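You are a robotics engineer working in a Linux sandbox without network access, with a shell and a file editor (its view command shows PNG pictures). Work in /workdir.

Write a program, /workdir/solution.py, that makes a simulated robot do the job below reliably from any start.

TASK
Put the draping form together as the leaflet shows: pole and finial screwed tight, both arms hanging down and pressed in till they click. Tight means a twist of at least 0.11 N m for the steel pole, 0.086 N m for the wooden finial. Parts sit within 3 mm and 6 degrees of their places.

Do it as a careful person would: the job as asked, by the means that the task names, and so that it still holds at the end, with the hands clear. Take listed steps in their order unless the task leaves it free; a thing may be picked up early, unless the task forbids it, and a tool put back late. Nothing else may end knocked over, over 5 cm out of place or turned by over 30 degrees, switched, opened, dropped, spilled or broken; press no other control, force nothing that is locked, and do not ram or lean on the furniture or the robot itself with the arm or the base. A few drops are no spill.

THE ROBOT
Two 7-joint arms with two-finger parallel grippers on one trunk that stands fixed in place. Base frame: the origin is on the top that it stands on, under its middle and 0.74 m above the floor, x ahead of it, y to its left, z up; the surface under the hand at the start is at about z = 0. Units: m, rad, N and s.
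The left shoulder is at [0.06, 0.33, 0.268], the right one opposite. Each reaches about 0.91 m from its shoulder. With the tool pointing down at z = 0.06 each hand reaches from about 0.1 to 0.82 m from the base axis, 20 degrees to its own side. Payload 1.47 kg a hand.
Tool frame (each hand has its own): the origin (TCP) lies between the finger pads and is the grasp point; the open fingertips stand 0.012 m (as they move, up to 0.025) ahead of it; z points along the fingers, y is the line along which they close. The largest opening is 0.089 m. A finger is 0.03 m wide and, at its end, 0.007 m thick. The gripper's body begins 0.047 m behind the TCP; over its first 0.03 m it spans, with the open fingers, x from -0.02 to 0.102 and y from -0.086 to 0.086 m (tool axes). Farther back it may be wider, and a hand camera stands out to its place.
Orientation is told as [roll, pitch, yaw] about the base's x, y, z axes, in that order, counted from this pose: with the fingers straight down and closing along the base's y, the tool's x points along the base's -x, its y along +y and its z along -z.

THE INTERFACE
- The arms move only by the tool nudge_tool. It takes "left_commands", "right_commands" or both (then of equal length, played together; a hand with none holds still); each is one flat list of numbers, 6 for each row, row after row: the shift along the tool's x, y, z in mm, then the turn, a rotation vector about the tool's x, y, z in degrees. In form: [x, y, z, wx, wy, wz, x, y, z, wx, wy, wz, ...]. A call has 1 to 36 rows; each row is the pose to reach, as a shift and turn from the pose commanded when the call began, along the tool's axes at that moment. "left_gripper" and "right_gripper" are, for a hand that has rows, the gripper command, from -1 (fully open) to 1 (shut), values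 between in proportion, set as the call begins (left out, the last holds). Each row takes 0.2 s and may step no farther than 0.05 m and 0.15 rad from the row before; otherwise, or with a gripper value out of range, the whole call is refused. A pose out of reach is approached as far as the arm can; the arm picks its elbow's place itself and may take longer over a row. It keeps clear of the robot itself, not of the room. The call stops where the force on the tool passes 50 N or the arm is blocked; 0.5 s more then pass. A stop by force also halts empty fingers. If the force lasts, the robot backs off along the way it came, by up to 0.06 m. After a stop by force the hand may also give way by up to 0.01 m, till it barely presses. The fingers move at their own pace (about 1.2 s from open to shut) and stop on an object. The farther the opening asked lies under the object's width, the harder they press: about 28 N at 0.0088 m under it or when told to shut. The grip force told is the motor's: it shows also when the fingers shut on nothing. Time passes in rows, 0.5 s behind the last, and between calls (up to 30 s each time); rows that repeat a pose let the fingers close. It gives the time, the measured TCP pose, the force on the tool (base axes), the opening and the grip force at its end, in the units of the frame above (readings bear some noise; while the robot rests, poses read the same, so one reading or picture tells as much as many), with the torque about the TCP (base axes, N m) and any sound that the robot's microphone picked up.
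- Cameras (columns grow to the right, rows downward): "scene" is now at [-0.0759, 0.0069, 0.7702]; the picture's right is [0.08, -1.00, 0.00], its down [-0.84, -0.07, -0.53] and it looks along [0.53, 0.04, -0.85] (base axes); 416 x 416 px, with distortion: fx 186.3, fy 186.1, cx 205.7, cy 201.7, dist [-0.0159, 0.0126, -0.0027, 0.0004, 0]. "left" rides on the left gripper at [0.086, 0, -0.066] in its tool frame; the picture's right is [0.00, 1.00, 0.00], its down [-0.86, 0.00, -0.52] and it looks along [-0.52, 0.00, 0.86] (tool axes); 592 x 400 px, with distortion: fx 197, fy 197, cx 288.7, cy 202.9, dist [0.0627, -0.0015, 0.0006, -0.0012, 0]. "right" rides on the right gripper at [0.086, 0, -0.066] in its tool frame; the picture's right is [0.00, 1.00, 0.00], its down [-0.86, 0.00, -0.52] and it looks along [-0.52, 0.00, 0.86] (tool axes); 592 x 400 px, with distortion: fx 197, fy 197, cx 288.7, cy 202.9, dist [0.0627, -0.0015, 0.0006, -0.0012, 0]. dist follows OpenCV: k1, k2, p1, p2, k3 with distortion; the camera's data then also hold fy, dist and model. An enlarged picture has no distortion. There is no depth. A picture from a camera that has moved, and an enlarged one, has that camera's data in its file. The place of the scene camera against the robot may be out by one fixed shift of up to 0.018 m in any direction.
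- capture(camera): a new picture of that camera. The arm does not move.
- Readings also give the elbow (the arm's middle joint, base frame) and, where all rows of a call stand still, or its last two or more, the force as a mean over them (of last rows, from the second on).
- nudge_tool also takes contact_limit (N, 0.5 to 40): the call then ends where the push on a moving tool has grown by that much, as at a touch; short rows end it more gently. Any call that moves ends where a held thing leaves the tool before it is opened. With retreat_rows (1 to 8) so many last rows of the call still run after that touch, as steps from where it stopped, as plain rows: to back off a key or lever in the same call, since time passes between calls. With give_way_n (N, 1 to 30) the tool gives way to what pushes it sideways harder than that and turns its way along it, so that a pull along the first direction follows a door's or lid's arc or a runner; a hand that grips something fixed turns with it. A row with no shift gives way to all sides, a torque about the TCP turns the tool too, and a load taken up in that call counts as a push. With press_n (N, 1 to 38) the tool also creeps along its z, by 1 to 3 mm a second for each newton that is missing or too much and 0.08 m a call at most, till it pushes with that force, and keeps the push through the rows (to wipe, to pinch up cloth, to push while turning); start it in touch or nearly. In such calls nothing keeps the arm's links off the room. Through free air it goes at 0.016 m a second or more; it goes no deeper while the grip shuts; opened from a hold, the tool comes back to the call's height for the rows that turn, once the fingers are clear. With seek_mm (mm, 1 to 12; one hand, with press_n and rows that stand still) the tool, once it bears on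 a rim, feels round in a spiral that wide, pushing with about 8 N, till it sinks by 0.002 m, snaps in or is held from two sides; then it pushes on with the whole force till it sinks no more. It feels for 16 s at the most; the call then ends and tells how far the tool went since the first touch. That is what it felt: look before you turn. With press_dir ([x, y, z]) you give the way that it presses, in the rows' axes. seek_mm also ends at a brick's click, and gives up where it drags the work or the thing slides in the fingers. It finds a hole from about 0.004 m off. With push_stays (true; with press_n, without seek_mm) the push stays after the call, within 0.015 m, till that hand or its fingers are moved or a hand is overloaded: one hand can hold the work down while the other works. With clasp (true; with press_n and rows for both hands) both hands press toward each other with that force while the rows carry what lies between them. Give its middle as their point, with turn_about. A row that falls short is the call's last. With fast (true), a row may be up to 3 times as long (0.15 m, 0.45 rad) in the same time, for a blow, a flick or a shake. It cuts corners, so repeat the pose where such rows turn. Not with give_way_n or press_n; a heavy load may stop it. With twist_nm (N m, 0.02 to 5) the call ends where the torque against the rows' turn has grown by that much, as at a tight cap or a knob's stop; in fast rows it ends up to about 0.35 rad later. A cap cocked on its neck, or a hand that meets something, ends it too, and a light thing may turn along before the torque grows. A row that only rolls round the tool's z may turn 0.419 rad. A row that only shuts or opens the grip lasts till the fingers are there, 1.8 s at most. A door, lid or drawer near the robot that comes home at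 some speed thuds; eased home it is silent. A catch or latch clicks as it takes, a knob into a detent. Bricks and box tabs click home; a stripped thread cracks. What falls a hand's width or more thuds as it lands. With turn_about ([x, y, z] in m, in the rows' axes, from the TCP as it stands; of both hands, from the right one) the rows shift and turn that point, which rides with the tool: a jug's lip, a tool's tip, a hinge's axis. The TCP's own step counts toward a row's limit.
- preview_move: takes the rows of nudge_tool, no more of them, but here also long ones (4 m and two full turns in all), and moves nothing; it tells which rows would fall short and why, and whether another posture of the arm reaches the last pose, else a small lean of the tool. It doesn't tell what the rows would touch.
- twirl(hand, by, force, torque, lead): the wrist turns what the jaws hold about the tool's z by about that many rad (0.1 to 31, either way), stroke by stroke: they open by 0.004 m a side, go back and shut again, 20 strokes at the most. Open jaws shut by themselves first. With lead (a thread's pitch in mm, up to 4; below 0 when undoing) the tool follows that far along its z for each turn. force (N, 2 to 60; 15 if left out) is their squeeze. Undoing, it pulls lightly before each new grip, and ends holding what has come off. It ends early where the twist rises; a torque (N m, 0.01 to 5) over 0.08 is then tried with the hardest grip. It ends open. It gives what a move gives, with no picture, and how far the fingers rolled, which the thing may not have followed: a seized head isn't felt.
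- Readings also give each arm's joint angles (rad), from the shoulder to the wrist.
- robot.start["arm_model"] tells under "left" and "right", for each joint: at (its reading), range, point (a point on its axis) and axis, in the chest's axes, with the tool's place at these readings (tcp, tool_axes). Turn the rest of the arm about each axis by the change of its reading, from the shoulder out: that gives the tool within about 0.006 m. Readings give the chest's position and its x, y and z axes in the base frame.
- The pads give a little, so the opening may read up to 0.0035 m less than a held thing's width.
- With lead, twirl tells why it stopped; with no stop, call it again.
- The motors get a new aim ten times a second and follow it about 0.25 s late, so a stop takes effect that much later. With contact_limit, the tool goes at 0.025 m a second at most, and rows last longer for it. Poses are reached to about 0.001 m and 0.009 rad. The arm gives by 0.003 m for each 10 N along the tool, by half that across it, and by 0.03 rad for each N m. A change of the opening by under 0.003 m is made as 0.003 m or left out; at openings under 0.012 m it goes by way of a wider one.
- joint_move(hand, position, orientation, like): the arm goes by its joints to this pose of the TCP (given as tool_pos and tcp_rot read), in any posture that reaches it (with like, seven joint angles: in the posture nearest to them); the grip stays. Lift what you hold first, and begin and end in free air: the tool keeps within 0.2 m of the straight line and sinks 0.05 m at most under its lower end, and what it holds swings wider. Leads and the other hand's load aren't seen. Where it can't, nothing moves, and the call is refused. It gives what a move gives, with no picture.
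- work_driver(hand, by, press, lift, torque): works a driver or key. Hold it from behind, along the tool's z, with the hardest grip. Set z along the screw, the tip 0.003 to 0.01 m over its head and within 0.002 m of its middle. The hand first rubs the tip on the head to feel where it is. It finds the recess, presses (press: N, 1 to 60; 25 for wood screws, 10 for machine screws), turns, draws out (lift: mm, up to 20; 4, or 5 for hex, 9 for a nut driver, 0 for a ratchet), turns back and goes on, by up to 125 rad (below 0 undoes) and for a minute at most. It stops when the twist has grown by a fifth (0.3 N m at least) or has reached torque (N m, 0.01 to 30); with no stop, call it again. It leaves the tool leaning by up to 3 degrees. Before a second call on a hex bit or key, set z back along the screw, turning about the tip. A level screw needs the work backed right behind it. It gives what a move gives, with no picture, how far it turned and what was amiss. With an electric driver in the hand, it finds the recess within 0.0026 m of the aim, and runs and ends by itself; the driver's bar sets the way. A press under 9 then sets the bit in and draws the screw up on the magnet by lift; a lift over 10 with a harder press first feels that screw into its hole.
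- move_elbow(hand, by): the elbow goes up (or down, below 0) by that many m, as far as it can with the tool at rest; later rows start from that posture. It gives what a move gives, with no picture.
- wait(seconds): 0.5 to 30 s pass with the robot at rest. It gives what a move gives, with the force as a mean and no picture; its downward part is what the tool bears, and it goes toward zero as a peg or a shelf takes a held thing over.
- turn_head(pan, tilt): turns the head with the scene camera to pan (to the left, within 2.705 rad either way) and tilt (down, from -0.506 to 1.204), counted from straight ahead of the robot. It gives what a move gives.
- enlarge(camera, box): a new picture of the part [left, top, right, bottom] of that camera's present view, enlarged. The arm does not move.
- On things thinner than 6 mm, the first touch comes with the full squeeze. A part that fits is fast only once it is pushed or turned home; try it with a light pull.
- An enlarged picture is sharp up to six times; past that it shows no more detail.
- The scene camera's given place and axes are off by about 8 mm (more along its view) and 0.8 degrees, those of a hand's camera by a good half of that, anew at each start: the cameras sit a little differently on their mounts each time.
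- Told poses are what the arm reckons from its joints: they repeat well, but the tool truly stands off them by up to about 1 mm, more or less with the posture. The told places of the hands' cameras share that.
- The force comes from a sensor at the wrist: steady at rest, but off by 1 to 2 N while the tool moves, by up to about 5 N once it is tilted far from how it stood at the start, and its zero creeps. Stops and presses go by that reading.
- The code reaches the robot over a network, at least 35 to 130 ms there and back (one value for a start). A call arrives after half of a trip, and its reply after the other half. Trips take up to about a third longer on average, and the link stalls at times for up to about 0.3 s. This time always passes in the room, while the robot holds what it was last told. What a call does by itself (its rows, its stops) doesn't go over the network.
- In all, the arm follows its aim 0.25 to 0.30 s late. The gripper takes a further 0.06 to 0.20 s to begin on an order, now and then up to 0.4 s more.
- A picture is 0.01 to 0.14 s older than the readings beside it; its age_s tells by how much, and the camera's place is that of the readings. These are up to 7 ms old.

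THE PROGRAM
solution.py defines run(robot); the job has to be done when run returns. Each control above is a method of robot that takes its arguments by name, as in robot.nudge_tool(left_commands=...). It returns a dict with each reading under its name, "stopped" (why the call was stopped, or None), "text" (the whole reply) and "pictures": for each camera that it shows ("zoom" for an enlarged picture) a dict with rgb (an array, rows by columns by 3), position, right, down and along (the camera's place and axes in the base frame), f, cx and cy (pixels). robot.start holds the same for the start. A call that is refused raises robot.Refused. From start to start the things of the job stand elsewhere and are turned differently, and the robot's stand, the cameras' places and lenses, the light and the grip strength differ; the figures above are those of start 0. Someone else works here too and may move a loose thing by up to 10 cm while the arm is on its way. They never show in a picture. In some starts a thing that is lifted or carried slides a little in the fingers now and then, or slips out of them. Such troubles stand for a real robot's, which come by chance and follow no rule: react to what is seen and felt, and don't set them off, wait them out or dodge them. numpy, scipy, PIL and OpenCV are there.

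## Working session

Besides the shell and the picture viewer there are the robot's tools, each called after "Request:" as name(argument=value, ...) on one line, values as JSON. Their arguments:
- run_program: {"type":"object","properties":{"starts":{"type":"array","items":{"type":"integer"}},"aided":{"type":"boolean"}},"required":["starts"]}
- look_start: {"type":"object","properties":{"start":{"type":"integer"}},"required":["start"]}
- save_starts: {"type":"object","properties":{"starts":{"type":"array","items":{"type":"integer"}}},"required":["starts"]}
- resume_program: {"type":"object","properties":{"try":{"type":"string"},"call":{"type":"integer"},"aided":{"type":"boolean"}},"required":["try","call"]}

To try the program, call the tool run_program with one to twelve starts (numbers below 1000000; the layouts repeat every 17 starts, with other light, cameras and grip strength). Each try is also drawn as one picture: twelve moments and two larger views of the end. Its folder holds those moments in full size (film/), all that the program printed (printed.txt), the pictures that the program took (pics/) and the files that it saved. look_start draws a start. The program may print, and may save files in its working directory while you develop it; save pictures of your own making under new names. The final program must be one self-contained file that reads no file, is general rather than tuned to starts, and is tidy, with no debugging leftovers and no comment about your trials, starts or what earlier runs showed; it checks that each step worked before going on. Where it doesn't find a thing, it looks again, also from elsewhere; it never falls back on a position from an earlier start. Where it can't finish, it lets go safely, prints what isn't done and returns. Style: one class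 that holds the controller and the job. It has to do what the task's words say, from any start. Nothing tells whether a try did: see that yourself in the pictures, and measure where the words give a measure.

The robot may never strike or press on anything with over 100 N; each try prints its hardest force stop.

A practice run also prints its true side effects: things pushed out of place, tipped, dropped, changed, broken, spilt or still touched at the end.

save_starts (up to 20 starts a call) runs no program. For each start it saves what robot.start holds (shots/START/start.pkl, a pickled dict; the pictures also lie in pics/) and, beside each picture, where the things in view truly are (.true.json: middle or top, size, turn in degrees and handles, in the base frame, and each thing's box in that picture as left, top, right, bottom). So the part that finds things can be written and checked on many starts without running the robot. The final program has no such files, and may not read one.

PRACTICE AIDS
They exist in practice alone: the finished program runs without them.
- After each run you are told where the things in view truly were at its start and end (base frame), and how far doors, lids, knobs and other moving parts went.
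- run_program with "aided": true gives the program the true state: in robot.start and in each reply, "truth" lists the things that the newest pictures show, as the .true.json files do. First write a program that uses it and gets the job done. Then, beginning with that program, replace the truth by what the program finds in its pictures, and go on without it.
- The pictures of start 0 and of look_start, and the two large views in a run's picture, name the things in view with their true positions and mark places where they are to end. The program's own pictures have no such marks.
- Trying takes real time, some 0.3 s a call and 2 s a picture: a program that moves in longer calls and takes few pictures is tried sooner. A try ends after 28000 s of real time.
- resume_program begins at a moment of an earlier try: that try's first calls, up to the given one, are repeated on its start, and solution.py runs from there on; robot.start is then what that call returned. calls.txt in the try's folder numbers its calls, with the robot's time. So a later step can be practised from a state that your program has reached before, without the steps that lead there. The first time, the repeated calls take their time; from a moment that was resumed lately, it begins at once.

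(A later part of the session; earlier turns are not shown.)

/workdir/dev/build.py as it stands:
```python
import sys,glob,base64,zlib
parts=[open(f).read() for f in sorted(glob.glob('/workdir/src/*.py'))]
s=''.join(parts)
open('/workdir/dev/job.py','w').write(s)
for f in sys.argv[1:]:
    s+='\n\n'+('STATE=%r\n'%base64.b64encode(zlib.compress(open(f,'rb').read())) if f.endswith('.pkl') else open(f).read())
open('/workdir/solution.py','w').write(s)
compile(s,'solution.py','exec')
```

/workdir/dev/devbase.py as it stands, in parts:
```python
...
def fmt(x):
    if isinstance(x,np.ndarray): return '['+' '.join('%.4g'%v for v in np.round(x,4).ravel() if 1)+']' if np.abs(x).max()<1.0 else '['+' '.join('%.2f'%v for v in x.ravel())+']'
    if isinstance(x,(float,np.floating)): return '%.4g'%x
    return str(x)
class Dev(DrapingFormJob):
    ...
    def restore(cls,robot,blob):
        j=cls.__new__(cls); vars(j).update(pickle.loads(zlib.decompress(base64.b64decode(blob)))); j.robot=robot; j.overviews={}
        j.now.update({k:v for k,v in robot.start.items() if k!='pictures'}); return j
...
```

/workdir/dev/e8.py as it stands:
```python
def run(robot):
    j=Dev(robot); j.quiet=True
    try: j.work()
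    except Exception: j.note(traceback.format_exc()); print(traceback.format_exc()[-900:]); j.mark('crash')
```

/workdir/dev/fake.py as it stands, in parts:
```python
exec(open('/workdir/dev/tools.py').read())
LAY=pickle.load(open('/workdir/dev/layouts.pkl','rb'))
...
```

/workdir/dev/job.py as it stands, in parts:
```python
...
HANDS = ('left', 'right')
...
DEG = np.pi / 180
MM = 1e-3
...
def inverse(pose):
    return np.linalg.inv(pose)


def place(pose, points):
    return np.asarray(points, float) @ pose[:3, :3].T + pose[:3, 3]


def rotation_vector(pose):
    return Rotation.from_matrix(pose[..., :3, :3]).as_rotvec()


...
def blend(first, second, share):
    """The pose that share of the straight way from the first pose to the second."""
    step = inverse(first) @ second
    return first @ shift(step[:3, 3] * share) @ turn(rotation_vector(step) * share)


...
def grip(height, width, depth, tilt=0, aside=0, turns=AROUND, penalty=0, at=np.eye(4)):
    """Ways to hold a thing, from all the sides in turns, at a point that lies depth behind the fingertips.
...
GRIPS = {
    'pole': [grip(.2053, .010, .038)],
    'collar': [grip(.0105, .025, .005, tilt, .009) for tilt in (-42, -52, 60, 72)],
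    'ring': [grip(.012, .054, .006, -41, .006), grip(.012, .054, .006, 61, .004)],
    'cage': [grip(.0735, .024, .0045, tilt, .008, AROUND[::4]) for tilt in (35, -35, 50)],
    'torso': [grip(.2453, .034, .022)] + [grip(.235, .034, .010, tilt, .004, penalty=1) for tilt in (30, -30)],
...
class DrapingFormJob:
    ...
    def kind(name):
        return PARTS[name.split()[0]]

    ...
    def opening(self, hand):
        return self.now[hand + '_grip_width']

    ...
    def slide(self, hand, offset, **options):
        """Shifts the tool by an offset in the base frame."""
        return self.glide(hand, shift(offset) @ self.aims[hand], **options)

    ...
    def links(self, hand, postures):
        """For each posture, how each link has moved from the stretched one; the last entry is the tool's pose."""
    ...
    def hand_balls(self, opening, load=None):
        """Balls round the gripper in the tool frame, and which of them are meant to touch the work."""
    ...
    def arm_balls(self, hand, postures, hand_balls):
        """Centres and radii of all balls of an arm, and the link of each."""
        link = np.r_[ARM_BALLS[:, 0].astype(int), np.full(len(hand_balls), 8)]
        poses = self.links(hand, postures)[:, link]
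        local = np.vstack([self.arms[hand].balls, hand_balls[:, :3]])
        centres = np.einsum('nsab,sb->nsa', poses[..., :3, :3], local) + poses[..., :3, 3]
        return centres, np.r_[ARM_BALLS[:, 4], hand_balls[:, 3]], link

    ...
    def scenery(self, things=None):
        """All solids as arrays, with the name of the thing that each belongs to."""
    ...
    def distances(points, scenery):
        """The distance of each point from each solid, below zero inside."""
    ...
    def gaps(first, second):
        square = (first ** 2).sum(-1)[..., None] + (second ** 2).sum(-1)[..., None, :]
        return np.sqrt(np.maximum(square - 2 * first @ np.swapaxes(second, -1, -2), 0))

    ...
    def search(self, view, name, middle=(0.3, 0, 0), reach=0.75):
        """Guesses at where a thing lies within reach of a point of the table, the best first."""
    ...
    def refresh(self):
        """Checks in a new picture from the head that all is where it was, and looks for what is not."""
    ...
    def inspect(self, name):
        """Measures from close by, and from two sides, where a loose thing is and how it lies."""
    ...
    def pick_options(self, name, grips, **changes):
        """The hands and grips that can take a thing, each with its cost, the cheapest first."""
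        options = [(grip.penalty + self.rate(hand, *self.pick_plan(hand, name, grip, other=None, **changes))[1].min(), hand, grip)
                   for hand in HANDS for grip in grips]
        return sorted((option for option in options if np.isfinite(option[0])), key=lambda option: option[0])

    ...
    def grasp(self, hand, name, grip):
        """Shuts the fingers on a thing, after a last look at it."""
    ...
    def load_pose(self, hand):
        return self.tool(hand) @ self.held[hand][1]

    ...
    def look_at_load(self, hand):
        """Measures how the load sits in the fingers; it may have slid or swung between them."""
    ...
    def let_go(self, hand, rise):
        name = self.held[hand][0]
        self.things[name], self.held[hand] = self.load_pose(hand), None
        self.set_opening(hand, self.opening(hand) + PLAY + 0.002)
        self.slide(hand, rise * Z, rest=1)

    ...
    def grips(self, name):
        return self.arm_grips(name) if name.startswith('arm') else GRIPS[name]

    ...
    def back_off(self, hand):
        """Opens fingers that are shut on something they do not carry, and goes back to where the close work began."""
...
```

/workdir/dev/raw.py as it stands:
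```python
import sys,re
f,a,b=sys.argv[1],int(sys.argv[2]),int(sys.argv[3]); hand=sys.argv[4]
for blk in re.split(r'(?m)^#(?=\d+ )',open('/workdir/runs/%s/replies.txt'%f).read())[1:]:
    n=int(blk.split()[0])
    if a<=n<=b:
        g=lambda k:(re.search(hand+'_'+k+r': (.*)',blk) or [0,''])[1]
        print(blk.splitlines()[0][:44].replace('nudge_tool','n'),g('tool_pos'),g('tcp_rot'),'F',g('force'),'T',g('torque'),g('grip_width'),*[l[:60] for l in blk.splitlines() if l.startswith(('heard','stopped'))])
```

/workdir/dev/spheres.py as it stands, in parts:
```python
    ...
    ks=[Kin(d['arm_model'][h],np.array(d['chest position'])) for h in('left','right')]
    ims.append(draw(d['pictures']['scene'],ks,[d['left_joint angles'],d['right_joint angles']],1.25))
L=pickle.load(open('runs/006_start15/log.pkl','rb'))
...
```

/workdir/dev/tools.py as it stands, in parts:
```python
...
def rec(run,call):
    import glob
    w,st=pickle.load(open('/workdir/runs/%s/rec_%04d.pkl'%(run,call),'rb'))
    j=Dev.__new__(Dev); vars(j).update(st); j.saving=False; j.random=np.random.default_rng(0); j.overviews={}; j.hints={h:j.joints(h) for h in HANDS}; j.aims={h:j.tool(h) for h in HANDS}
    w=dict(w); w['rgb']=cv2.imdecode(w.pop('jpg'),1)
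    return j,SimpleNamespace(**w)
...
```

```bash
cd /workdir; cat > /tmp/s.py <<'EOF'
import re,glob
for f in sorted(glob.glob('/workdir/runs/02[5-9]*/log.txt')):
    L=open(f).read().splitlines()
    try: R=re.split(r'\n(?=#\d+ )',open(f.replace('log.txt','replies.txt')).read())
    except: continue
    R={int(r.split()[0][1:]):r for r in R}
    for i,l in enumerate(L):
        if 'SETBACK' in l and 'slipped' in l:
            n=int(l.split()[1][1:])
            closed=[x for x in L[:i] if ' closed ' in x or 'taken over' in x][-1]
            c=int(closed.split()[1][1:])
            r=R[n]
            hand=[h for h in('left','right') if 0.003<float(re.search(h+r'_grip_width: ([\d.-]+)',r)[1])<0.06]
            h=hand[0] if hand else 'left'
            print(f[14:25],n,l.split('SETBACK')[1][:45].split(' the ')[-2][:10],'closed@%d'%c,' '.join(closed.split()[4:6]),'| last ok:',r.split()[1],re.search(h+r'_tool_pos: (\S+ \S+ \S+)',r)[1],re.search(h+r'_tcp_rot: (\S+ \S+ \S+)',r)[1], re.search(h+r'_grip_width: (\S+)',r)[1], '| next:',[x.split(']',1)[1][:60] for x in L[i+1:] if 'inspected' in x][:1])
EOF
python3 /tmp/s.py
```

```text
025_start35 143 pole on closed@118 pole 0.0096 | last ok: nudge_tool [0.2826, 0.1233, 0.2194] [-0.001, -0.002, 0.263] 0.0096 | next: [' inspected pole [np.float64(0.3), np.float64(0.65), np.float']
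026_start51 242 cage slipp closed@242 cage 0.0229 | last ok: nudge_tool [0.2491, 0.3134, 0.0918] [-0.005, 0.875, -0.805] 0.0229 | next: [' inspected cage [np.float64(0.72), np.float64(0.57)] [0.2425']
026_start53 115 pole on closed@100 pole 0.0099 | last ok: nudge_tool [0.3927, -0.0237, 0.2242] [0.01, -0.042, 2.876] 0.0099 | next: [' inspected pole [] None None']
026_start59 508 finial sli closed@490 finial 0.0264 | last ok: nudge_tool [0.2186, 0.173, 0.4574] [-0.002, 0.478, -2.799] 0.026 | next: [' inspected finial [np.float64(0.58), np.float64(0.26), np.fl']Traceback (most recent call last):
  File "/tmp/s.py", line 13, in <module>
    hand=[h for h in('left','right') if 0.003<float(re.search(h+r'_grip_width: ([\d.-]+)',r)[1])<0.06]
                                                    ~~~~~~~~~~~~~~~~~~~~~~~~~~~~~~~~~~~~~~~~^^^
TypeError: 'NoneType' object is not subscriptable
```

```bash
cd /workdir; sed -i 's/            r=R\[n\]/            while "grip_width" not in R[n]: n-=1\n            r=R[n]/' /tmp/s.py; python3 /tmp/s.py | tail -n +5 | cut -c1-200
```

```text
027_start54 150 plate slip closed@149 plate 0.0336 | last ok: nudge_tool [0.2077, -0.2336, 0.1016] [0.002, -0.004, -0.524] 0.0336 | next: [' inspected plate [0.7604 0.4054 0.7528 0.3965 0] 0.6386 [0.2
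027_start54 183 plate slip closed@182 plate 0.0353 | last ok: nudge_tool [0.2569, -0.1653, 0.1001] [0.0, 0.003, 1.574] 0.0319 | next: [' inspected plate [0.8593 0.408 0.8615 0.417 0] 0.86 [0.3513 ']
027_start54 218 plate slip closed@214 plate 0.0357 | last ok: joint_move [0.5416, 0.1275, 0.3393] [-0.136, 0.574, -2.37] 0.0357 | next: [' inspected pole [0.9464 0.9464 0] 0.9208 [0.1452 0.1296 0.01']
027_start54 430 cage slipp closed@430 cage 0.0229 | last ok: nudge_tool [0.2186, 0.2565, 0.0921] [0.002, 0.874, -0.899] 0.0229 | next: [' inspected cage [0.7819 0.558 0.787 0.5602 0] 0.782 [0.2122 ']
027_start63 289 ring slipp closed@288 ring 0.0517 | last ok: nudge_tool [0.3971, 0.22, 0.103] [0.002, -0.714, -2.358] 0.0309 | next: [' inspected ring [0] None None None']
027_start63 525 plate slip closed@525 plate 0.0336 | last ok: nudge_tool [0.202, 0.5592, 0.5] [0.0, -0.002, -2.36] 0.0512 | next: [' inspected plate [0.7458 0.3608 0.7424 0.3498 0] 0.7212 [0.2']
028_start70 613 arm 1 slip closed@581 over None | last ok: joint_move [0.1461, -0.0538, 0.099] [-0.075, -0.045, 2.646] 0.0249 | next: [' inspected arm 1 [0.8366 0.7766 0.4672 0.4336 0.7713 0.8205 ']
029_start72 430 plate slip closed@430 plate 0.0348 | last ok: nudge_tool [0.1699, 0.0951, 0.0299] [0.0, -0.436, 1.569] 0.0348 | next: [' inspected plate [0.6489 0.4269 0.6489 0.3658 0] 0.5739 [0.1']
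029_start72 463 plate slip closed@460 plate 0.0348 | last ok: joint_move [0.2896, 0.0945, 0.5186] [0.044, -0.326, 1.489] 0.0348 | next: [' inspected plate [0] None None None']
```

```bash
cd /workdir; cat > /tmp/s2.py <<'EOF'
import re,glob,numpy as np
for f in sorted(glob.glob('/workdir/runs/02[7-9]*/log.txt')):
    out=[]
    for l in open(f):
        m=re.match(r'\[\d+ #(\d+) c\d+\] closed (\w+)( \d)? (\S+) (\S+)',l)
        if m: out.append(' | %s%.1f'%(m[2][:2],1000*float(m[4])))
        m=re.match(r'\[\d+ #(\d+) c\d+\] (load|line up) ([a-z]+)( \d)? \S+ \d+ \[([^\]]*)\]',l)
        if m:
            v=np.array(m[5].split(),float); out.append(' %.0f'%np.hypot(v[0],v[2]))
        if 'SETBACK' in l and 'slipped' in l: out.append(' X')
    print(f[14:25].replace('start',''),''.join(out))
EOF
python3 /tmp/s2.py; grep -h " closed " runs/02[7-9]*/log.txt | awk '{print $(NF-6)}' | sort -n | uniq -c | sort -k1nr | head -5
```

```text
027_54  | fi26.5 1 1 | pl33.6 2 X | pl35.3 5 X | pl35.7 1 X | po9.7 0 0 0 0 | ri51.7 1 1 0 0 0 | ca22.9 X | ca22.9 1 0 2 3 | to35.3 1 2 1 1 | pl35.3 2 1 1 0 | fi26.5 1 1 0 1 0 | ar23.1 0 1 | ar23.1 1 0
027_56  | fi26.5 0 1 | fi26.5 3 2 | fi26.5 0 3 | po9.7 4 3 2 1 | ri51.6 1 2 0 0 0 | ca23.5 1 2 0 0 | to37.3 1 1 1 0 | pl35.1 1 1 1 1 | fi26.5 1 5 0 0 1 3 0 1 0 | ar23.2 1 0 | ar23.2 0 2
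027_63  | fi26.5 1 1 | fi26.5 1 0 | fi26.5 1 1 | po9.7 4 1 2 1 | ri51.7 1 X | ri51.7 1 1 1 0 0 | ca22.9 0 1 0 0 | ar22.5 0 0 | to37.6 0 1 1 2 | pl33.6 X | pl33.6 2 3 0 0 | fi26.5 0 1 0 0 0 | ar23.1 1 1 | ar24.4 1 1
027_68  | fi26.4 0 1 | fi26.8 0 1 | po10.1 0 0 1 1 | ri54.0 1 0 1 0 1 | ca23.9 0 0 0 0 | to35.9 1 1 2 1 | pl35.2 1 0 0 0 | fi26.4 1 1 0 1 1 | ar23.2 0 1 | ar23.2 1 1
028_69  | fi26.4 0 1 | fi26.4 1 7 | po9.5 0 6 2 2 | ri53.6 0 4 0 0 1 | ca23.6 1 1 0 0 | to36.0 1 1 1 1 | pl35.2 1 1 2 0 | fi26.4 1 1 0 0 0 4 6 1 1 0 1 1 5 2
028_70  | fi24.9 | fi26.4 1 2 | po9.6 3 5 1 1 | ri51.3 0 3 2 1 0 | ca22.8 1 1 1 0 | to38.1 0 0 1 0 | pl33.3 1 3 0 0 | fi26.4 0 1 0 0 0 | ar23.1 0 3 2 1 X | ar23.1 1 1 2 | ar23.1 1 1 1 | ar23.1 2 1 4
028_77  | fi26.5 2 1 | fi26.5 1 1 | po9.7 1 1 1 1 | ri53.8 1 0 1 1 1 | ca23.8 0 1 1 0 | to34.7 2 1 1 0 | pl32.8 2 1 1 0 | fi26.5 2 0 0 1 0 | ar23.0 0 1 4 | ar23.0 1 1 4 1 | ar23.0 2 4 4
028_78  | fi26.5 1 1 | pl34.4 2 1 | po9.5 0 0 0 0 | ri53.6 1 0 1 2 0 | ca23.9 1 0 2 2 | to36.0 1 1 1 1 | pl35.6 2 0 0 1 | fi26.5 0 0 0 0 0 | ar23.2 1 1 4 | ar23.2 0 1 4
029_72  | po10.0 0 4 1 1 | ri52.9 1 0 0 0 0 | ca22.8 0 6 1 0 | fi24.5 | fi26.4 3 2 | to38.8 0 1 1 0 | pl34.8 X | pl34.8 4 X
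029_74  | fi26.7 0 2 | fi26.0 1 2 | po9.9 0 0 1 0 | ri53.3 1 2 2 1 0 | ca23.6 1 1 1 1 | to34.7 0 2 2 0 | pl33.2 2 1 0 0 | fi26.4 1 1 0 0 0 | ar23.2 0 1 0 4
029_75  | fi26.4 1 1 | fi26.4 1 0 | fi26.8 1 1 | po10.0 1 1 1 1 | ri51.6 2 0 1 0 0 | ca23.6 2 1 1 2 | to34.8 0 2 2 0 | pl34.0 2 1 0 1 | fi26.4 0 0 | fi26.4 1 1 0 1 0 | ar23.2 2 1 1 | ar23.2 3 1 2 3 1 3
029_76  | po10.1 0 1 0 0 | ri51.9 2 1 0 1 1 | ca22.6 1 7 0 0 | to35.9 1 1 1 1 | pl33.5 1 2 0 0 | fi26.5 0 0 | fi26.9 0 0 | fi26.9 1 1 | fi26.9 2 1 | fi26.5 0 0 0 1 1 | ar23.0 1 2 1 0 | ar23.0 2 4 0
029_79  | fi26.7 0 1 | fi26.5 1 1 | po10.0 4 1 1 0 | ri52.0 4 0 0 1 1 | ca22.7 1 0 2 0 | to38.5 1 1 1 1 | pl34.0 1 1 0 0 | fi26.5 1 1 0 0 0 | ar23.2 1 2 1 | ar23.2 1 1 4
     15 28
     12 28.1
     11 27.5
     11 27.7
     10 27.8
```

```bash
cd /workdir; for d in runs/02[6-9]*; do echo -n "$(basename $d) "; grep -h " closed " $d/log.txt | sed 's/ [12] 0\./ 0./' | awk '{printf "%s ", $7}' | cut -c1-60; echo; done | grep -v '^$'; head -12 runs/029_start72/calls.txt | tail -3; grep -c . runs/029_start72/calls.txt; grep "MARK step" runs/029_start72/log.txt | head -3
```

```text
026_start51 27.5 27 27.7 28.1 27.5 
026_start53 27.7 
026_start59 27.6 27.5 28.1 27.8 27.8 28 27.8 27.7 27.7 
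026_start62 24.4 24.1 24.9 
027_start54 27.3 27.9 27.2 27.3 28 27.1 27.7 28.3 28 27.5 28.1 27.7 28.6
027_start56 27.9 27.5 27.7 28 27.5 27.5 27.7 27.6 28 27.8 28.1 
027_start63 27.9 28 27.4 28.1 27 27.1 27.7 28 27.4 28 27.7 28.1 28.1 28.
027_start68 27.2 27.3 26.8 26.5 27.1 27.3 26.5 26.7 27 27.7 
028_start69 27.9 28.3 27.8 27.1 28.1 28 28 28.1 
028_start70 28.3 28.3 27.8 26.9 27.6 27.6 28.2 27.9 28.2 27.8 27.6 28.6 
028_start77 24.3 23.7 23.6 23.3 24.1 23.6 23.2 23.9 24.2 23.8 23.8 
028_start78 28.3 27.9 28 27.1 28.2 28.1 28.2 27.5 27.8 28.9 
029_start72 27.4 26.9 28.1 27.5 28.3 26.9 27.4 27.5 
029_start74 27.1 27.4 26.6 25.7 27.7 26.8 27.4 26.7 27.4 
029_start75 27.5 27.7 27.3 28.1 27.3 27.8 27.9 27.5 27.8 28 27.9 27.5 
029_start76 28.1 26.2 27.6 27.7 28 27.7 28.2 27.6 28 27.5 27.6 28 
029_start79 27.4 27.8 27.8 27.8 27.3 27.1 27.9 28 28.3 28.1 
10 10.9 s enlarge
11 10.9 s enlarge
12 11.0 s enlarge
650
[116 #84 c44] MARK step0
[154 #99 c51] MARK step1
[283 #144 c58] MARK step2
```

```bash
cd /workdir; cat > dev/x1.py <<'EOF'
def run(robot):
    j=Dev.restore(robot,STATE); j.quiet=True
    for i in range(14):
        name='plate' if i<10 else 'ring'
        try:
            if j.things[name] is None: j.refresh()
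            j.inspect(name)
            if j.things[name][2,2]<.9: print('flipped'); break
            g=GRIPS[name][0] if i%2==0 or name!='plate' else grip(.009,.036,.0087)
            o=j.pick_options(name,[g]); h=o[0][1]
            j.grasp(h,name,g); w=[j.opening(h)]; t=j.now['time_s']; out=[]
            for k,d in enumerate([(0,0,.01),(0,0,.02),(0,0,.03),(.03,0,0),(-.03,0,0),(0,.03,0),(0,-.03,0),(0,0,-.03)]):
                out.append('k%d'%k); hold=j.held[h][1]
                j.slide(h,np.array(d),step=.01,rest=1); w.append(j.opening(h))
                if k in (2,4,7): j.look_at_load(h); out.append(fmt((j.held[h][1]-hold)[:3,3]/MM))
            print(i,name,'ok',np.round(np.array(w)/MM,1),' '.join(o for o in out if o[0]!='k'))
            j.slide(h,-Z*(j.load_pose(h)[2,3]+.0005),step=.003,rest=1,contact_limit=4); j.let_go(h,.06)
        except Setback as s:
            print(i,name,s,np.round(np.array(w)/MM,1),out,j.now['time_s']-t)
            for h in HANDS: j.back_off(h)
EOF
python3 dev/build.py dev/devbase.py runs/029_start72/state_step0.pkl dev/x1.py
```

```text
(no output)
```

Request:
resume_program(try="029_start72", call=84)

```text
start 72: the program ran to its end; ended at 784 s after 496 calls; force stops 0; side effects: none; picture: runs/030_start72/film.png
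truly, at the start (base frame, m): cast iron foot middle [0.308, 0.157, 0.022], turned 129.0 degrees; ring pincushion middle [0.403, 0.336, 0.012], turned -118.0 degrees; skirt cage middle [0.438, 0.492, 0.039], turned -89.0 degrees; linen torso middle [0.399, -0.057, 0.131], turned 104.0 degrees; neck plate middle [0.17, 0.094, 0.005], turned 179.0 degrees; steel pole middle [0.269, 0.4, 0.119], turned -128.0 degrees; wooden finial middle [0.203, 0.41, 0.013], turned 92.0 degrees; padded arm middle [0.149, -0.192, 0.016], turned 90.0 degrees; padded arm middle [0.238, -0.133, 0.016], turned 30.0 degrees; peg block middle [0.251, 0.376, 0.015], turned -128.0 degrees; draping form leaflet middle [0.678, 0.25, 0.133], turned -114.0 degrees
truly, at the end (base frame, m): cast iron foot middle [0.308, 0.157, 0.022], turned 129.0 degrees; ring pincushion middle [0.404, 0.335, 0.012], turned -98.0 degrees; skirt cage middle [0.438, 0.492, 0.039], turned -89.0 degrees; linen torso middle [0.399, -0.057, 0.131], turned 104.0 degrees; neck plate middle [0.174, 0.125, 0.005], turned 168.0 degrees; steel pole middle [0.269, 0.4, 0.119], turned -128.0 degrees; wooden finial middle [0.203, 0.41, 0.013], turned 92.0 degrees; padded arm middle [0.149, -0.192, 0.016], turned 90.0 degrees; padded arm middle [0.238, -0.133, 0.016], turned 30.0 degrees; peg block middle [0.251, 0.376, 0.015], turned -128.0 degrees; draping form leaflet middle [0.678, 0.25, 0.133], turned -114.0 degrees
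0 plate ok [35.5 35.5 35.5 35.5 35.5 35.5 35.5 35.5 35.5] [-1.34 -0.35 1.43] [-0.3879 -0.215 -0.3501] [0.328 -0.0001 0.2304]
1 plate ok [35.5 35.5 35.5 35.5 35.5 35.5 35.5 35.5 35.5] [-1.61 -0.25 1.03] [0.0295 0.1044 0.1636] [0.1507 -0.0052 -0.0473]
2 plate the plate slipped out of the fingers [35.2 35.2 35.2 35.2 35.2 35.2] ['k0', 'k1', 'k2', '[-1.41 0.21 1.05]', 'k3', 'k4', '[-0.3699 -0.1284 0.6325]', 'k5'] 8.899999999999977
3 plate ok [34. 34. 34. 34. 34. 34. 34. 34. 34.] [-0.96 0.16 1.09] [-0.2072 -0.2505 0.6387] [0.1404 0.0133 -0.2302]
4 plate ok [34. 34. 34. 34. 34. 34. 34. 34. 34.] [-1.15 -0.32 0.86] [-0.2492 0.1315 0.1491] [-0.3578 -0.0501 -0.0655]
5 plate ok [34.3 34.3 34.3 34.3 34.3 34.3 34.3 34.3 34.3] [-1.15 0.03 1.04] [0.1062 -0.5803 0.0044] [-0.0066 -0.0648 -0.1308]
6 plate ok [33.7 33.7 33.7 33.7 33.7 33.7 33.7 33.7 33.7] [-1.52 0.72 1.45] [-0.0019 -0.1655 -0.0134] [0.0969 -0.2398 -0.0155]
7 plate ok [36. 36. 36. 36. 36. 36. 36. 36. 36.] [-1.20 -0.22 1.15] [0.0183 -0.02 -0.4064] [-0.1224 0.2109 -0.0416]
8 plate ok [35.5 35.5 35.5 35.5 34.3 34.3 34.3 34.3 34.3] [-1.28 0.12 1.25] [0.43 -0.23 2.30] [-0.2177 0.2309 -0.0567]
9 plate ok [34. 34. 34. 34. 34. 34. 34. 34. 34.] [-1.34 -0.59 1.70] [-0.0703 0.0498 -0.2201] [-0.0181 0.016 0.0357]
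10 ring ok [52.9 52.9 52.9 52.9 52.9 52.9 52.9 52.9 52.9] [0.1015 0.5443 0.0172] [0.015 0.1063 -0.4142] [-0.3462 -0.0228 0.1201]
11 ring the ring slipped out of the fingers [52.  52.  52.  36.7] ['k0', 'k1', 'k2', '[-0.12 0.18 -1.79]', 'k3'] 7.0
12 ring ok [52.9 52.9 52.9 52.9 52.9 52.9 52.9 52.9 52.9] [0.1764 0.4672 -0.0218] [0.0099 0.0781 -0.3946] [-0.1489 -0.2045 0.39]
13 ring ok [51.7 51.7 51.7 51.7 51.7 51.7 51.7 51.7 51.7] [0.0034 -0.6975 -0.6246] [0.4847 -0.2062 -0.3093] [-1.63 0.35 1.67]
```

```bash
cd /workdir; cat > dev/x1.py <<'EOF'
def run(robot):
    j=Dev.restore(robot,STATE); j.quiet=True
    for i in range(16):
        name='torso' if i<8 else 'arm 1'
        try:
            if j.things[name] is None: j.refresh()
            if i in (0,8): j.inspect(name)
            g=j.grips(name)[0]
            o=j.pick_options(name,[g] if name=='torso' else j.grips(name)); h=o[0][1]; g=o[0][2]
            j.grasp(h,name,g); w=[j.opening(h)]; t=j.now['time_s']; out=[]
            for k,d in enumerate([(0,0,.01),(0,0,.02),(0,0,.02),(.02,0,0),(-.02,0,0),(0,.02,0),(0,-.02,0),(.02,0,0),(-.02,0,0),(0,.02,0),(0,-.02,0),(0,0,-.02)]):
                out.append('k%d'%k); hold=j.held[h][1]
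                j.slide(h,np.array(d),step=.007,rest=1); w.append(j.opening(h))
                if k in (2,6,11): j.look_at_load(h); out.append(fmt(np.round((j.held[h][1]-hold)[:3,3]/MM,1))+'%.0f'%(np.linalg.norm(rotation_vector(j.held[h][1]@inverse(hold)))/DEG))
            print(i,name,'ok',np.round(np.array([w[0],w[-1]])/MM,1),' '.join(o for o in out if o[0]!='k'))
            j.slide(h,-Z*(place(j.load_pose(h),j.kind(name).points)[:,2].min()+.0005),step=.003,rest=1,contact_limit=4); j.let_go(h,.06)
        except Setback as s:
            print(i,name,s,np.round(np.array(w)/MM,1),out[-3:],j.now['time_s']-t)
            for h in HANDS: j.back_off(h)
EOF
python3 dev/build.py dev/devbase.py runs/029_start72/state_step0.pkl dev/x1.py
```

```text
(no output)
```

Request:
resume_program(try="029_start72", call=84)

```text
start 72: the program ran to its end; ended at 692 s after 456 calls; force stops 0; side effects: none; picture: runs/031_start72/film.png
truly, at the start (base frame, m): cast iron foot middle [0.308, 0.157, 0.022], turned 129.0 degrees; ring pincushion middle [0.403, 0.336, 0.012], turned -118.0 degrees; skirt cage middle [0.438, 0.492, 0.039], turned -89.0 degrees; linen torso middle [0.399, -0.057, 0.131], turned 104.0 degrees; neck plate middle [0.17, 0.094, 0.005], turned 179.0 degrees; steel pole middle [0.269, 0.4, 0.119], turned -128.0 degrees; wooden finial middle [0.203, 0.41, 0.013], turned 92.0 degrees; padded arm middle [0.149, -0.192, 0.016], turned 90.0 degrees; padded arm middle [0.238, -0.133, 0.016], turned 30.0 degrees; peg block middle [0.251, 0.376, 0.015], turned -128.0 degrees; draping form leaflet middle [0.678, 0.25, 0.133], turned -114.0 degrees
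truly, at the end (base frame, m): cast iron foot middle [0.308, 0.157, 0.022], turned 129.0 degrees; ring pincushion middle [0.403, 0.336, 0.012], turned -118.0 degrees; skirt cage middle [0.438, 0.492, 0.039], turned -89.0 degrees; linen torso middle [0.398, -0.056, 0.131], turned 104.0 degrees; neck plate middle [0.17, 0.094, 0.005], turned 179.0 degrees; steel pole middle [0.269, 0.4, 0.119], turned -128.0 degrees; wooden finial middle [0.203, 0.41, 0.013], turned 92.0 degrees; padded arm middle [0.149, -0.182, 0.016], turned 91.0 degrees; padded arm middle [0.238, -0.133, 0.016], turned 30.0 degrees
0 torso ok [37.6 35.2] [-0.00 -0.90 8.90]0 [0.10 -0.20 1.70]0 [-0.1 0 0.4]0
1 torso ok [37.6 37.6] [-0.60 1.00 -0.20]0 [0.1 0.2 0.1]0 [0 -0.1 -0.1]0
2 torso ok [37.6 37.6] [-0.70 1.10 -0.40]0 [0.3 -0.1 0.4]0 [-0.5 0.2 -0.1]0
3 torso ok [37.6 37.6] [-1.00 1.20 0.20]0 [0.1 0 0.2]0 [0.1 -0.2 -0.1]0
4 torso ok [37.6 37.6] [-1.30 1.40 0.90]0 [0 0.1 -0]0 [0.1 -0 -0.3]0
5 torso ok [37.2 37.2] [-1.30 0.80 0.20]0 [0.3 -0 0.2]0 [-0.5 0.5 0.3]0
6 torso ok [37.6 37.6] [-0.6 0.6 -0.2]0 [-0.10 0.40 1.00]0 [0.5 0.2 -0.2]0
7 torso ok [37.6 37.6] [-1.00 0.40 -0.20]0 [0 -0.2 0]0 [0.3 0.5 0.2]0
8 arm 1 ok [23.1 23.1] [0.00 -1.80 1.00]1 [-0.1 0.2 0]0 [0.1 0.2 -0.1]1
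9 arm 1 ok [23.1 23.1] [0.40 -1.60 0.20]0 [0.1 -0 0.3]0 [-0 -0.2 -0.8]1
10 arm 1 ok [23.1 23.1] [0.10 -1.50 0.60]1 [-0.1 -0.1 0.4]0 [-0 0.2 -0.5]0
11 arm 1 ok [23.1 23.1] [0.20 -1.40 0.40]1 [0.2 -0 -0.1]0 [0.1 -0.1 -0.4]0
12 arm 1 ok [23.1 23.1] [0.30 -1.50 0.50]1 [-0 0.3 -0.1]0 [-0.5 -0.2 -0.3]0
13 arm 1 ok [23.1 23.1] [-0.00 -1.90 0.20]0 [-0.2 0.3 -0.3]0 [0.3 0.1 0.3]0
14 arm 1 ok [23.1 23.1] [0.50 -1.90 0.10]1 [-0.2 -0.1 -0]0 [-0.1 -0.1 -0]0
15 arm 1 ok [23.1 23.1] [0.20 -1.70 -0.10]1 [-0.2 -0.4 0.2]0 [0.2 0.1 -0.6]0
```

```bash
cd /workdir; python3 dev/build.py dev/devbase.py dev/e8.py; cat > /tmp/r.py <<'EOF'
exec(open('/workdir/dev/tools.py').read())
import glob,re
def selfd(j,hand,a,b):
    P=a+np.linspace(0,1,21)[:,None]*(b-a)
    C,R,L=j.arm_balls(hand,P,j.hand_balls(.04)[0])
    G=j.gaps(C,C)-R[:,None]-R
    out=[]
    for A,B in (((8,),(0,1)),((8,),(2,3)),((8,),(4,5)),((6,),(0,1)),((6,),(2,3)),((5,),(0,1,2))):
        out.append(G[:,np.isin(L,A)][:,:,np.isin(L,B)].min(axis=(1,2)))
    sc=j.scenery({n:None for n in j.things}); D=j.distances(C,sc)-R[:,None]
    post=[i for i,n in enumerate(sc.names) if n not in('table','wall','unseen')]
    out.append(D[:,L>=2][:,:,post].min(axis=(1,2)))
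    T=j.links(hand,P)[:,8,:3,3]
    return np.array(out),T,sc.names
seen=set()
for d in sorted(glob.glob('/workdir/runs/02[6-9]*')):
    recs=sorted(glob.glob(d+'/rec_*.pkl'))
    if not recs: continue
    R=re.split(r'\n(?=#\d+ )',open(d+'/replies.txt').read()); R={int(r.split()[0][1:]):r for r in R}
    j,_=rec(d[14:],int(recs[-1][-8:-4])); j.lost=set()
    for l in open(d+'/log.txt'):
        m=re.match(r'\[\d+ #(\d+) c\d+\] REFUSED (.*?) \[(.*)\] \[(.*)\]',l)
        if not m or (d,m[1]) in seen: continue
        seen.add((d,m[1])); a,b=(np.array(m[k].split(),float) for k in (3,4)); n=int(m[1])
        while 'left_joint' not in R[n]: n-=1
        hand=min(HANDS,key=lambda h:np.abs(np.array(eval(re.search(h+r'_joint angles: (\[.*?\])',R[n])[1]))-a).max())
        o,T,names=selfd(j,hand,a,b)
        print(d[14:].replace('start',''),m[1],hand[0],m[2][:12],'start',(o[:,0]*1000).astype(int),'min',(o.min(1)*1000).astype(int),'z %.2f %.2f'%(T[0,2],T[-1,2]),'q6 %.2f %.2f'%(a[5],b[5]))
print(names)
EOF
python3 /tmp/r.py | cut -c1-170; python3 dev/raw.py 029_start74 812 817 left | cut -c1-160;  python3 dev/raw.py 029_start74 812 817 right | cut -c1-160; grep -A14 "^#816 " runs/029_start74/replies.txt | grep -i "stop\|short\|joint\|nudge" | cut -c1-250
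```

```text
028_69 139 r it found no  start [426 346  40 404 246 206 105] min [240 234  40 363 246 194  55] z 0.41 0.53 q6 1.17 1.90
028_70 664 r it found no  start [175 202  38 335 246 193  64] min [125 146  38 263 246 174  55] z 0.33 0.22 q6 2.14 2.25
028_70 665 r it found no  start [146 167  39 316 246 190  64] min [125 146  39 263 246 174  63] z 0.34 0.22 q6 2.27 2.25
028_77 387 l it found no  start [314 271  35 302 215 121 189] min [314 271  35 302 215 121 166] z 0.10 0.53 q6 0.96 1.48
029_74 162 l it found no  start [ 93 151  37 100 132  94 211] min [ 93 151  37 100 132  94 211] z 0.11 0.23 q6 -1.02 -0.12
029_74 163 l it found no  start [225 262  39 183 194 112 229] min [225 262  39 183 194 112 186] z 0.21 0.35 q6 -0.49 0.13
029_74 170 l it found no  start [225 262  39 183 194 112 229] min [225 262  39 183 194 112 170] z 0.21 0.24 q6 -0.49 0.14
029_75 141 l it found no  start [290 280  35 264 204 166 186] min [290 280  35 264 204 166 174] z 0.23 0.39 q6 -0.57 0.09
029_75 142 l it found no  start [278 297  35 241 224 155 186] min [278 297  35 241 224 155 169] z 0.27 0.51 q6 -0.26 0.91
029_75 776 r it found no  start [197 185  41 256 246 144  54] min [197 183  41 256 246 144  50] z 0.26 0.34 q6 2.02 2.48
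029_75 783 r it found no  start [232 230  37 345 246 185  68] min [231 224  35 213 228 122  38] z 0.39 0.31 q6 1.88 2.06
029_75 785 r it found no  start [247 275  35 196 219 114  88] min [247 271  35 196 219 114  88] z 0.34 0.31 q6 1.65 2.06
029_75 791 r it found no  start [359 307  36 388 246 200  72] min [359 307  36 363 246 184  61] z 0.43 0.35 q6 1.64 1.38
029_75 792 r it found no  start [472 330  37 426 246 215  88] min [452 330  37 363 246 184  66] z 0.54 0.35 q6 1.40 1.38
029_76 556 r it found no  start [141 130  40 276 246 161  41] min [141 126  36 189 191 112  39] z 0.27 0.22 q6 1.96 1.99
029_76 557 r it found no  start [150 123  39 255 246 150  65] min [150 123  36 189 191 112  65] z 0.26 0.22 q6 1.93 1.99
['room' 'room' 'room' 'room' 'room' 'room' 'table']
812 enlarge {'camera': 'right', 'box': [124,   F  T  
813 n {} [0.2003, 0.5598, 0.4999] [0.0, -0.004, 2.354] F [0.2, -1.3, 0.4] T [0.19, 0.05, -0.02] 0.0487
814 enlarge {'camera': 'right', 'box': [114,   F  T  
815 n {} [0.2003, 0.5598, 0.4999] [0.0, -0.004, 2.354] F [0.1, -1.4, 0.4] T [0.21, 0.04, -0.02] 0.0487
816 n {'contact_limit': 5} [0.2003, 0.5598, 0.4999] [0.0, -0.004, 2.354] F [0.0, -1.2, 0.3] T [0.19, 0.04, -0.02] 0.0487
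817 n {'contact_limit': 10} [0.2003, 0.5598, 0.4999] [0.0, -0.004, 2.354] F [0.2, -1.3, 0.2] T [0.2, 0.05, -0.02] 0.0487
812 enlarge {'camera': 'right', 'box': [124,   F  T  
813 n {} [0.1336, -0.235, 0.0649] [0.0, -0.347, 2.976] F [-0.4, -0.6, 0.8] T [0.13, -0.09, -0.04] 0.0347
814 enlarge {'camera': 'right', 'box': [114,   F  T  
815 n {} [0.1338, -0.2351, 0.0595] [-0.002, -0.345, 2.978] F [-0.4, -0.5, 0.8] T [0.11, -0.09, -0.04] 0.0347
816 n {'contact_limit': 5} [0.1337, -0.2354, 0.0541] [0.0, -0.347, 2.978] F [-0.3, -0.4, 0.8] T [0.1, -0.07, -0.03] 0.0347
817 n {'contact_limit': 10} [0.1325, -0.2357, 0.104] [-0.002, -0.345, 2.978] F [-0.6, -0.6, 0.5] T [0.13, -0.1, -0.05] 0.0347
#816 nudge_tool {'contact_limit': 5}
left_joint angles: [0.276, -0.763, -0.559, 1.667, -0.443, 2.112, -1.173]
```

```bash
cd /workdir; cat > /tmp/r2.py <<'EOF'
exec(open('/tmp/r.py').read().split("seen=set()")[0])
cross=[];near=[];lows=[]
for d in sorted(glob.glob('/workdir/runs/02[6-9]*')):
    recs=sorted(glob.glob(d+'/rec_*.pkl'))
    if not recs: continue
    R=re.split(r'\n(?=#\d+ )',open(d+'/replies.txt').read())
    j,_=rec(d[14:],int(recs[-1][-8:-4])); j.lost=set(); j.walls=[]; last={}
    held={int(l.split()[1][1:]) for l in open(d+'/log.txt') if 'held up on their way' in l}
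    for r in R:
        if 'left_joint' not in r: continue
        n=int(r.split()[0][1:]); q={h:np.array(eval(re.search(h+r'_joint angles: (\[.*?\])',r)[1])) for h in HANDS}
        for h in HANDS:
            if h in last and np.abs(q[h]-last[h]).max()>.003:
                o,T,_=selfd(j,h,last[h],q[h])
                jm=r.split()[1]=='joint_move'
                if jm and q[h][5]*last[h][5]<0: cross.append((d[-2:],n,round(last[h][5],2),round(q[h][5],2)))
                (near if jm else lows).append((o.min(1)*1000).astype(int))
                if n in held: print('HELD',d[14:],n,h,(o[:,-1]*1000).astype(int),T[-1].round(3),q[h])
        last=q
print(len(cross),cross[:24])
for A in (near,lows):
    A=np.array(A); print(len(A)); print(np.sort(A,axis=0)[[0,1,2,5,10,20,50]])
EOF
python3 /tmp/r2.py | cut -c1-600;  grep -A3 "^#816 " runs/029_start74/replies.txt | cut -c1-300; grep -h "fell short\|falls short\|fall short" runs/029*/replies.txt | cut -c1-200 | sort | uniq -c | sort -nr | head -5
```

```text
HELD 029_start74 816 right [ 21 152  36  59 116  84 164] [ 0.133 -0.236  0.054] [ 2.138 -0.567 -1.445  2.805  2.69  -0.695 -1.81 ]
HELD 029_start74 943 right [ 21 140  39  60 111  72 165] [ 0.134 -0.236  0.053] [ 2.201 -0.963 -1.381  2.875  2.32  -0.908 -1.304]
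22 [('63', 57, np.float64(0.59), np.float64(-0.05)), ('63', 62, np.float64(-0.11), np.float64(0.47)), ('78', 78, np.float64(0.16), np.float64(-0.61)), ('78', 81, np.float64(-0.61), np.float64(0.16)), ('72', 310, np.float64(0.19), np.float64(-1.08)), ('72', 321, np.float64(-1.15), np.float64(0.09)), ('74', 44, np.float64(0.07), np.float64(-0.63)), ('74', 47, np.float64(-0.63), np.float64(0.15)), ('74', 94, np.float64(0.67), np.float64(-0.03)), ('74', 100, np.float64(-0.78), np.float64(0.28)), ('74', 106, np.float64(0.15), np.float64(-0.74)), ('74', 110, np.float64(-0.61), np.float64(0.36)), ('7
2834
[[ 29  28  34  51  61  30  -4]
 [ 29  28  35  55  61  30  -4]
 [ 30  32  35  56  70  33  -1]
 [ 34  41  35  61  72  39  10]
 [ 38  53  35  65  88  41  28]
 [ 47  63  35  85 100  50  32]
 [ 68  91  35 109 117  59  38]]
3304
[[ 21   0  34  46  76  23 -13]
 [ 21   1  35  46  76  24 -13]
 [ 21  55  35  55  83  24 -13]
 [ 23  72  35  57  96  29 -12]
 [ 35  85  35  59 101  47  -8]
 [ 53  98  35  76 110  57  14]
 [ 74 106  35 125 131  75  37]]
#816 nudge_tool {'contact_limit': 5}
time_s: 1397.3
left_tool_pos: [0.2003, 0.5598, 0.4999]
left_tcp_rot: [0.0, -0.004, 2.354]
```

```bash
cd /workdir; cat > /tmp/r3.py <<'EOF'
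exec(open('/tmp/r.py').read().split("seen=set()")[0])
np.set_printoptions(precision=2)
for run,lo,hi in (('029_start74',162,171),('029_start75',141,143)):
    d='/workdir/runs/'+run
    R=re.split(r'\n(?=#\d+ )',open(d+'/replies.txt').read()); R={int(r.split()[0][1:]):r for r in R}
    j,_=rec(run,max(int(f[-8:-4]) for f in glob.glob(d+'/rec_*.pkl') if int(f[-8:-4])<lo)); rows=[]
    for l in open(d+'/log.txt'):
        m=re.match(r'\[\d+ #(\d+) c\d+\] REFUSED (.*?) \[(.*)\] \[(.*)\]',l)
        if m and lo<=int(m[1])<=hi: rows.append((int(m[1])+.5,'REF',*(np.array(m[k].split(),float) for k in (3,4))))
    rows=rows[:3]+rows[3::9]
    Q=lambda n:np.array(eval(re.search(r'left_joint angles: (\[.*?\])',R[n])[1]))
    for n in range(lo,hi+2):
        if R[n].split()[1]=='joint_move' and "'left'" in R[n][:40]:
            k=n-1
            while 'left_joint' not in R[k]: k-=1
            rows.append((n,'ok ',Q(k),Q(n)))
    for n,w,a,b in sorted(rows,key=lambda r:r[0]):
        T=j.links('left',a+np.linspace(0,1,21)[:,None]*(b-a))[:,8]
        dev=max(np.linalg.norm(rotation_vector(inverse(blend(T[0],T[-1],s))@t)) for s,t in zip(np.linspace(0,1,21),T))
        print(n,w,b,T[-1,:3,3],'z axis',T[-1,:3,2],'dev %.2f'%dev,'rot %.2f'%np.linalg.norm(rotation_vector(inverse(T[0])@T[-1])))
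    print('start',T[0,:3,3],j.things['leaflet'][:3,3])
EOF
python3 /tmp/r3.py | cut -c1-150; grep -i -m2 "refus" runs/029_start74/calls.txt | cut -c1-400
```

```text
162 ok  [ 1.12 -0.93 -1.13  2.73  2.29 -1.02 -1.62] [0.26 0.4  0.11] z axis [ 0.06 -0.13 -0.99] dev 0.00 rot 0.26
162.5 REF [ 1.15 -0.43 -0.99  2.57  1.03 -0.12 -1.35] [0.56 0.31 0.23] z axis [ 0.73 -0.28 -0.63] dev 0.26 rot 1.41
162.5 REF [ 1.1  -0.65 -1.04  2.49  0.84 -0.2  -1.45] [0.59 0.39 0.33] z axis [ 0.88 -0.23 -0.42] dev 0.22 rot 1.59
162.5 REF [ 1.15 -0.43 -0.99  2.57  1.02 -0.13 -1.34] [0.56 0.31 0.24] z axis [ 0.73 -0.27 -0.63] dev 0.26 rot 1.41
162.5 REF [ 1.15 -0.43 -0.99  2.57  1.02 -0.13 -1.34] [0.56 0.31 0.24] z axis [ 0.73 -0.27 -0.63] dev 0.26 rot 1.41
163 ok  [ 1.31 -0.78 -1.02  2.6   1.62 -0.49 -1.35] [0.5  0.33 0.21] z axis [ 0.7  -0.24 -0.67] dev 0.08 rot 0.88
163.5 REF [ 1.32 -0.46 -0.88  2.56  1.04  0.09 -0.54] [0.51 0.14 0.25] z axis [ 0.51 -0.62 -0.6 ] dev 0.12 rot 0.43
163.5 REF [ 0.22 -0.74 -0.76  2.3   1.08  0.64 -1.06] [0.48 0.54 0.5 ] z axis [ 0.94 -0.31 -0.1 ] dev 0.20 rot 0.64
163.5 REF [ 1.23 -0.78 -1.09  2.25  1.23  0.28 -1.32] [0.61 0.31 0.43] z axis [ 0.75 -0.65 -0.09] dev 0.06 rot 0.76
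163.5 REF [ 0.73 -0.73 -0.94  2.19  0.99  0.72 -1.1 ] [0.54 0.41 0.51] z axis [ 0.74 -0.66 -0.09] dev 0.19 rot 0.81
170.5 REF [ 1.32 -0.43 -0.82  2.57  0.94  0.13 -0.15] [0.49 0.1  0.25] z axis [ 0.45 -0.64 -0.63] dev 0.17 rot 0.50
170.5 REF [ 1.59 -0.6  -0.86  2.6   0.94 -0.27 -1.35] [0.49 0.08 0.31] z axis [ 0.61 -0.64 -0.47] dev 0.02 rot 1.13
170.5 REF [ 1.56 -0.56 -1.05  2.55  0.7   0.1  -1.24] [0.5  0.08 0.26] z axis [ 0.4  -0.71 -0.58] dev 0.08 rot 1.20
170.5 REF [ 1.38 -0.39 -0.86  2.53  0.92  0.19 -0.37] [0.49 0.08 0.25] z axis [ 0.39 -0.66 -0.64] dev 0.17 rot 0.54
171 ok  [ 2.13 -0.9  -0.97  2.9   1.41 -0.09 -1.22] [ 0.17 -0.03  0.18] z axis [-0.2  -0.82 -0.54] dev 0.05 rot 1.34
172 ok  [ 1.97 -0.41 -0.79  2.66  0.59  0.33 -1.22] [ 0.18 -0.09  0.19] z axis [-0.24 -0.59 -0.77] dev 0.10 rot 1.04
start [ 0.17 -0.03  0.18] [0.63 0.2  0.  ]
141 ok  [ 0.8   0.08 -1.04  2.16 -2.08 -0.57 -2.38] [0.55 0.27 0.23] z axis [ 0.61 -0.28 -0.74] dev 0.05 rot 0.70
141.5 REF [ 0.66 -0.09 -0.93  2.04 -1.66  0.09 -2.12] [0.66 0.45 0.39] z axis [ 0.87  0.3  -0.4 ] dev 0.04 rot 1.06
142 ok  [ 0.8  -0.19 -1.07  2.25 -2.24 -0.26 -2.39] [0.56 0.35 0.26] z axis [ 0.77 -0.11 -0.63] dev 0.00 rot 0.26
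142.5 REF [ 0.43 -0.41 -0.75  1.97 -1.38  0.91 -1.8 ] [0.5  0.68 0.51] z axis [ 0.39  0.83 -0.41] dev 0.08 rot 2.07
142.5 REF [ 0.43 -0.42 -0.75  1.98 -1.35  0.91 -1.84] [0.5  0.68 0.5 ] z axis [ 0.39  0.81 -0.43] dev 0.09 rot 2.05
142.5 REF [ 0.43 -0.42 -0.75  1.98 -1.35  0.91 -1.84] [0.5  0.68 0.5 ] z axis [ 0.39  0.81 -0.43] dev 0.09 rot 2.05
142.5 REF [ 0.58 -0.27 -0.91  2.09 -1.76  0.34 -1.95] [0.61 0.56 0.43] z axis [ 0.78  0.53 -0.33] dev 0.03 rot 1.24
start [0.56 0.35 0.27] [0.65 0.35 0.  ]
```

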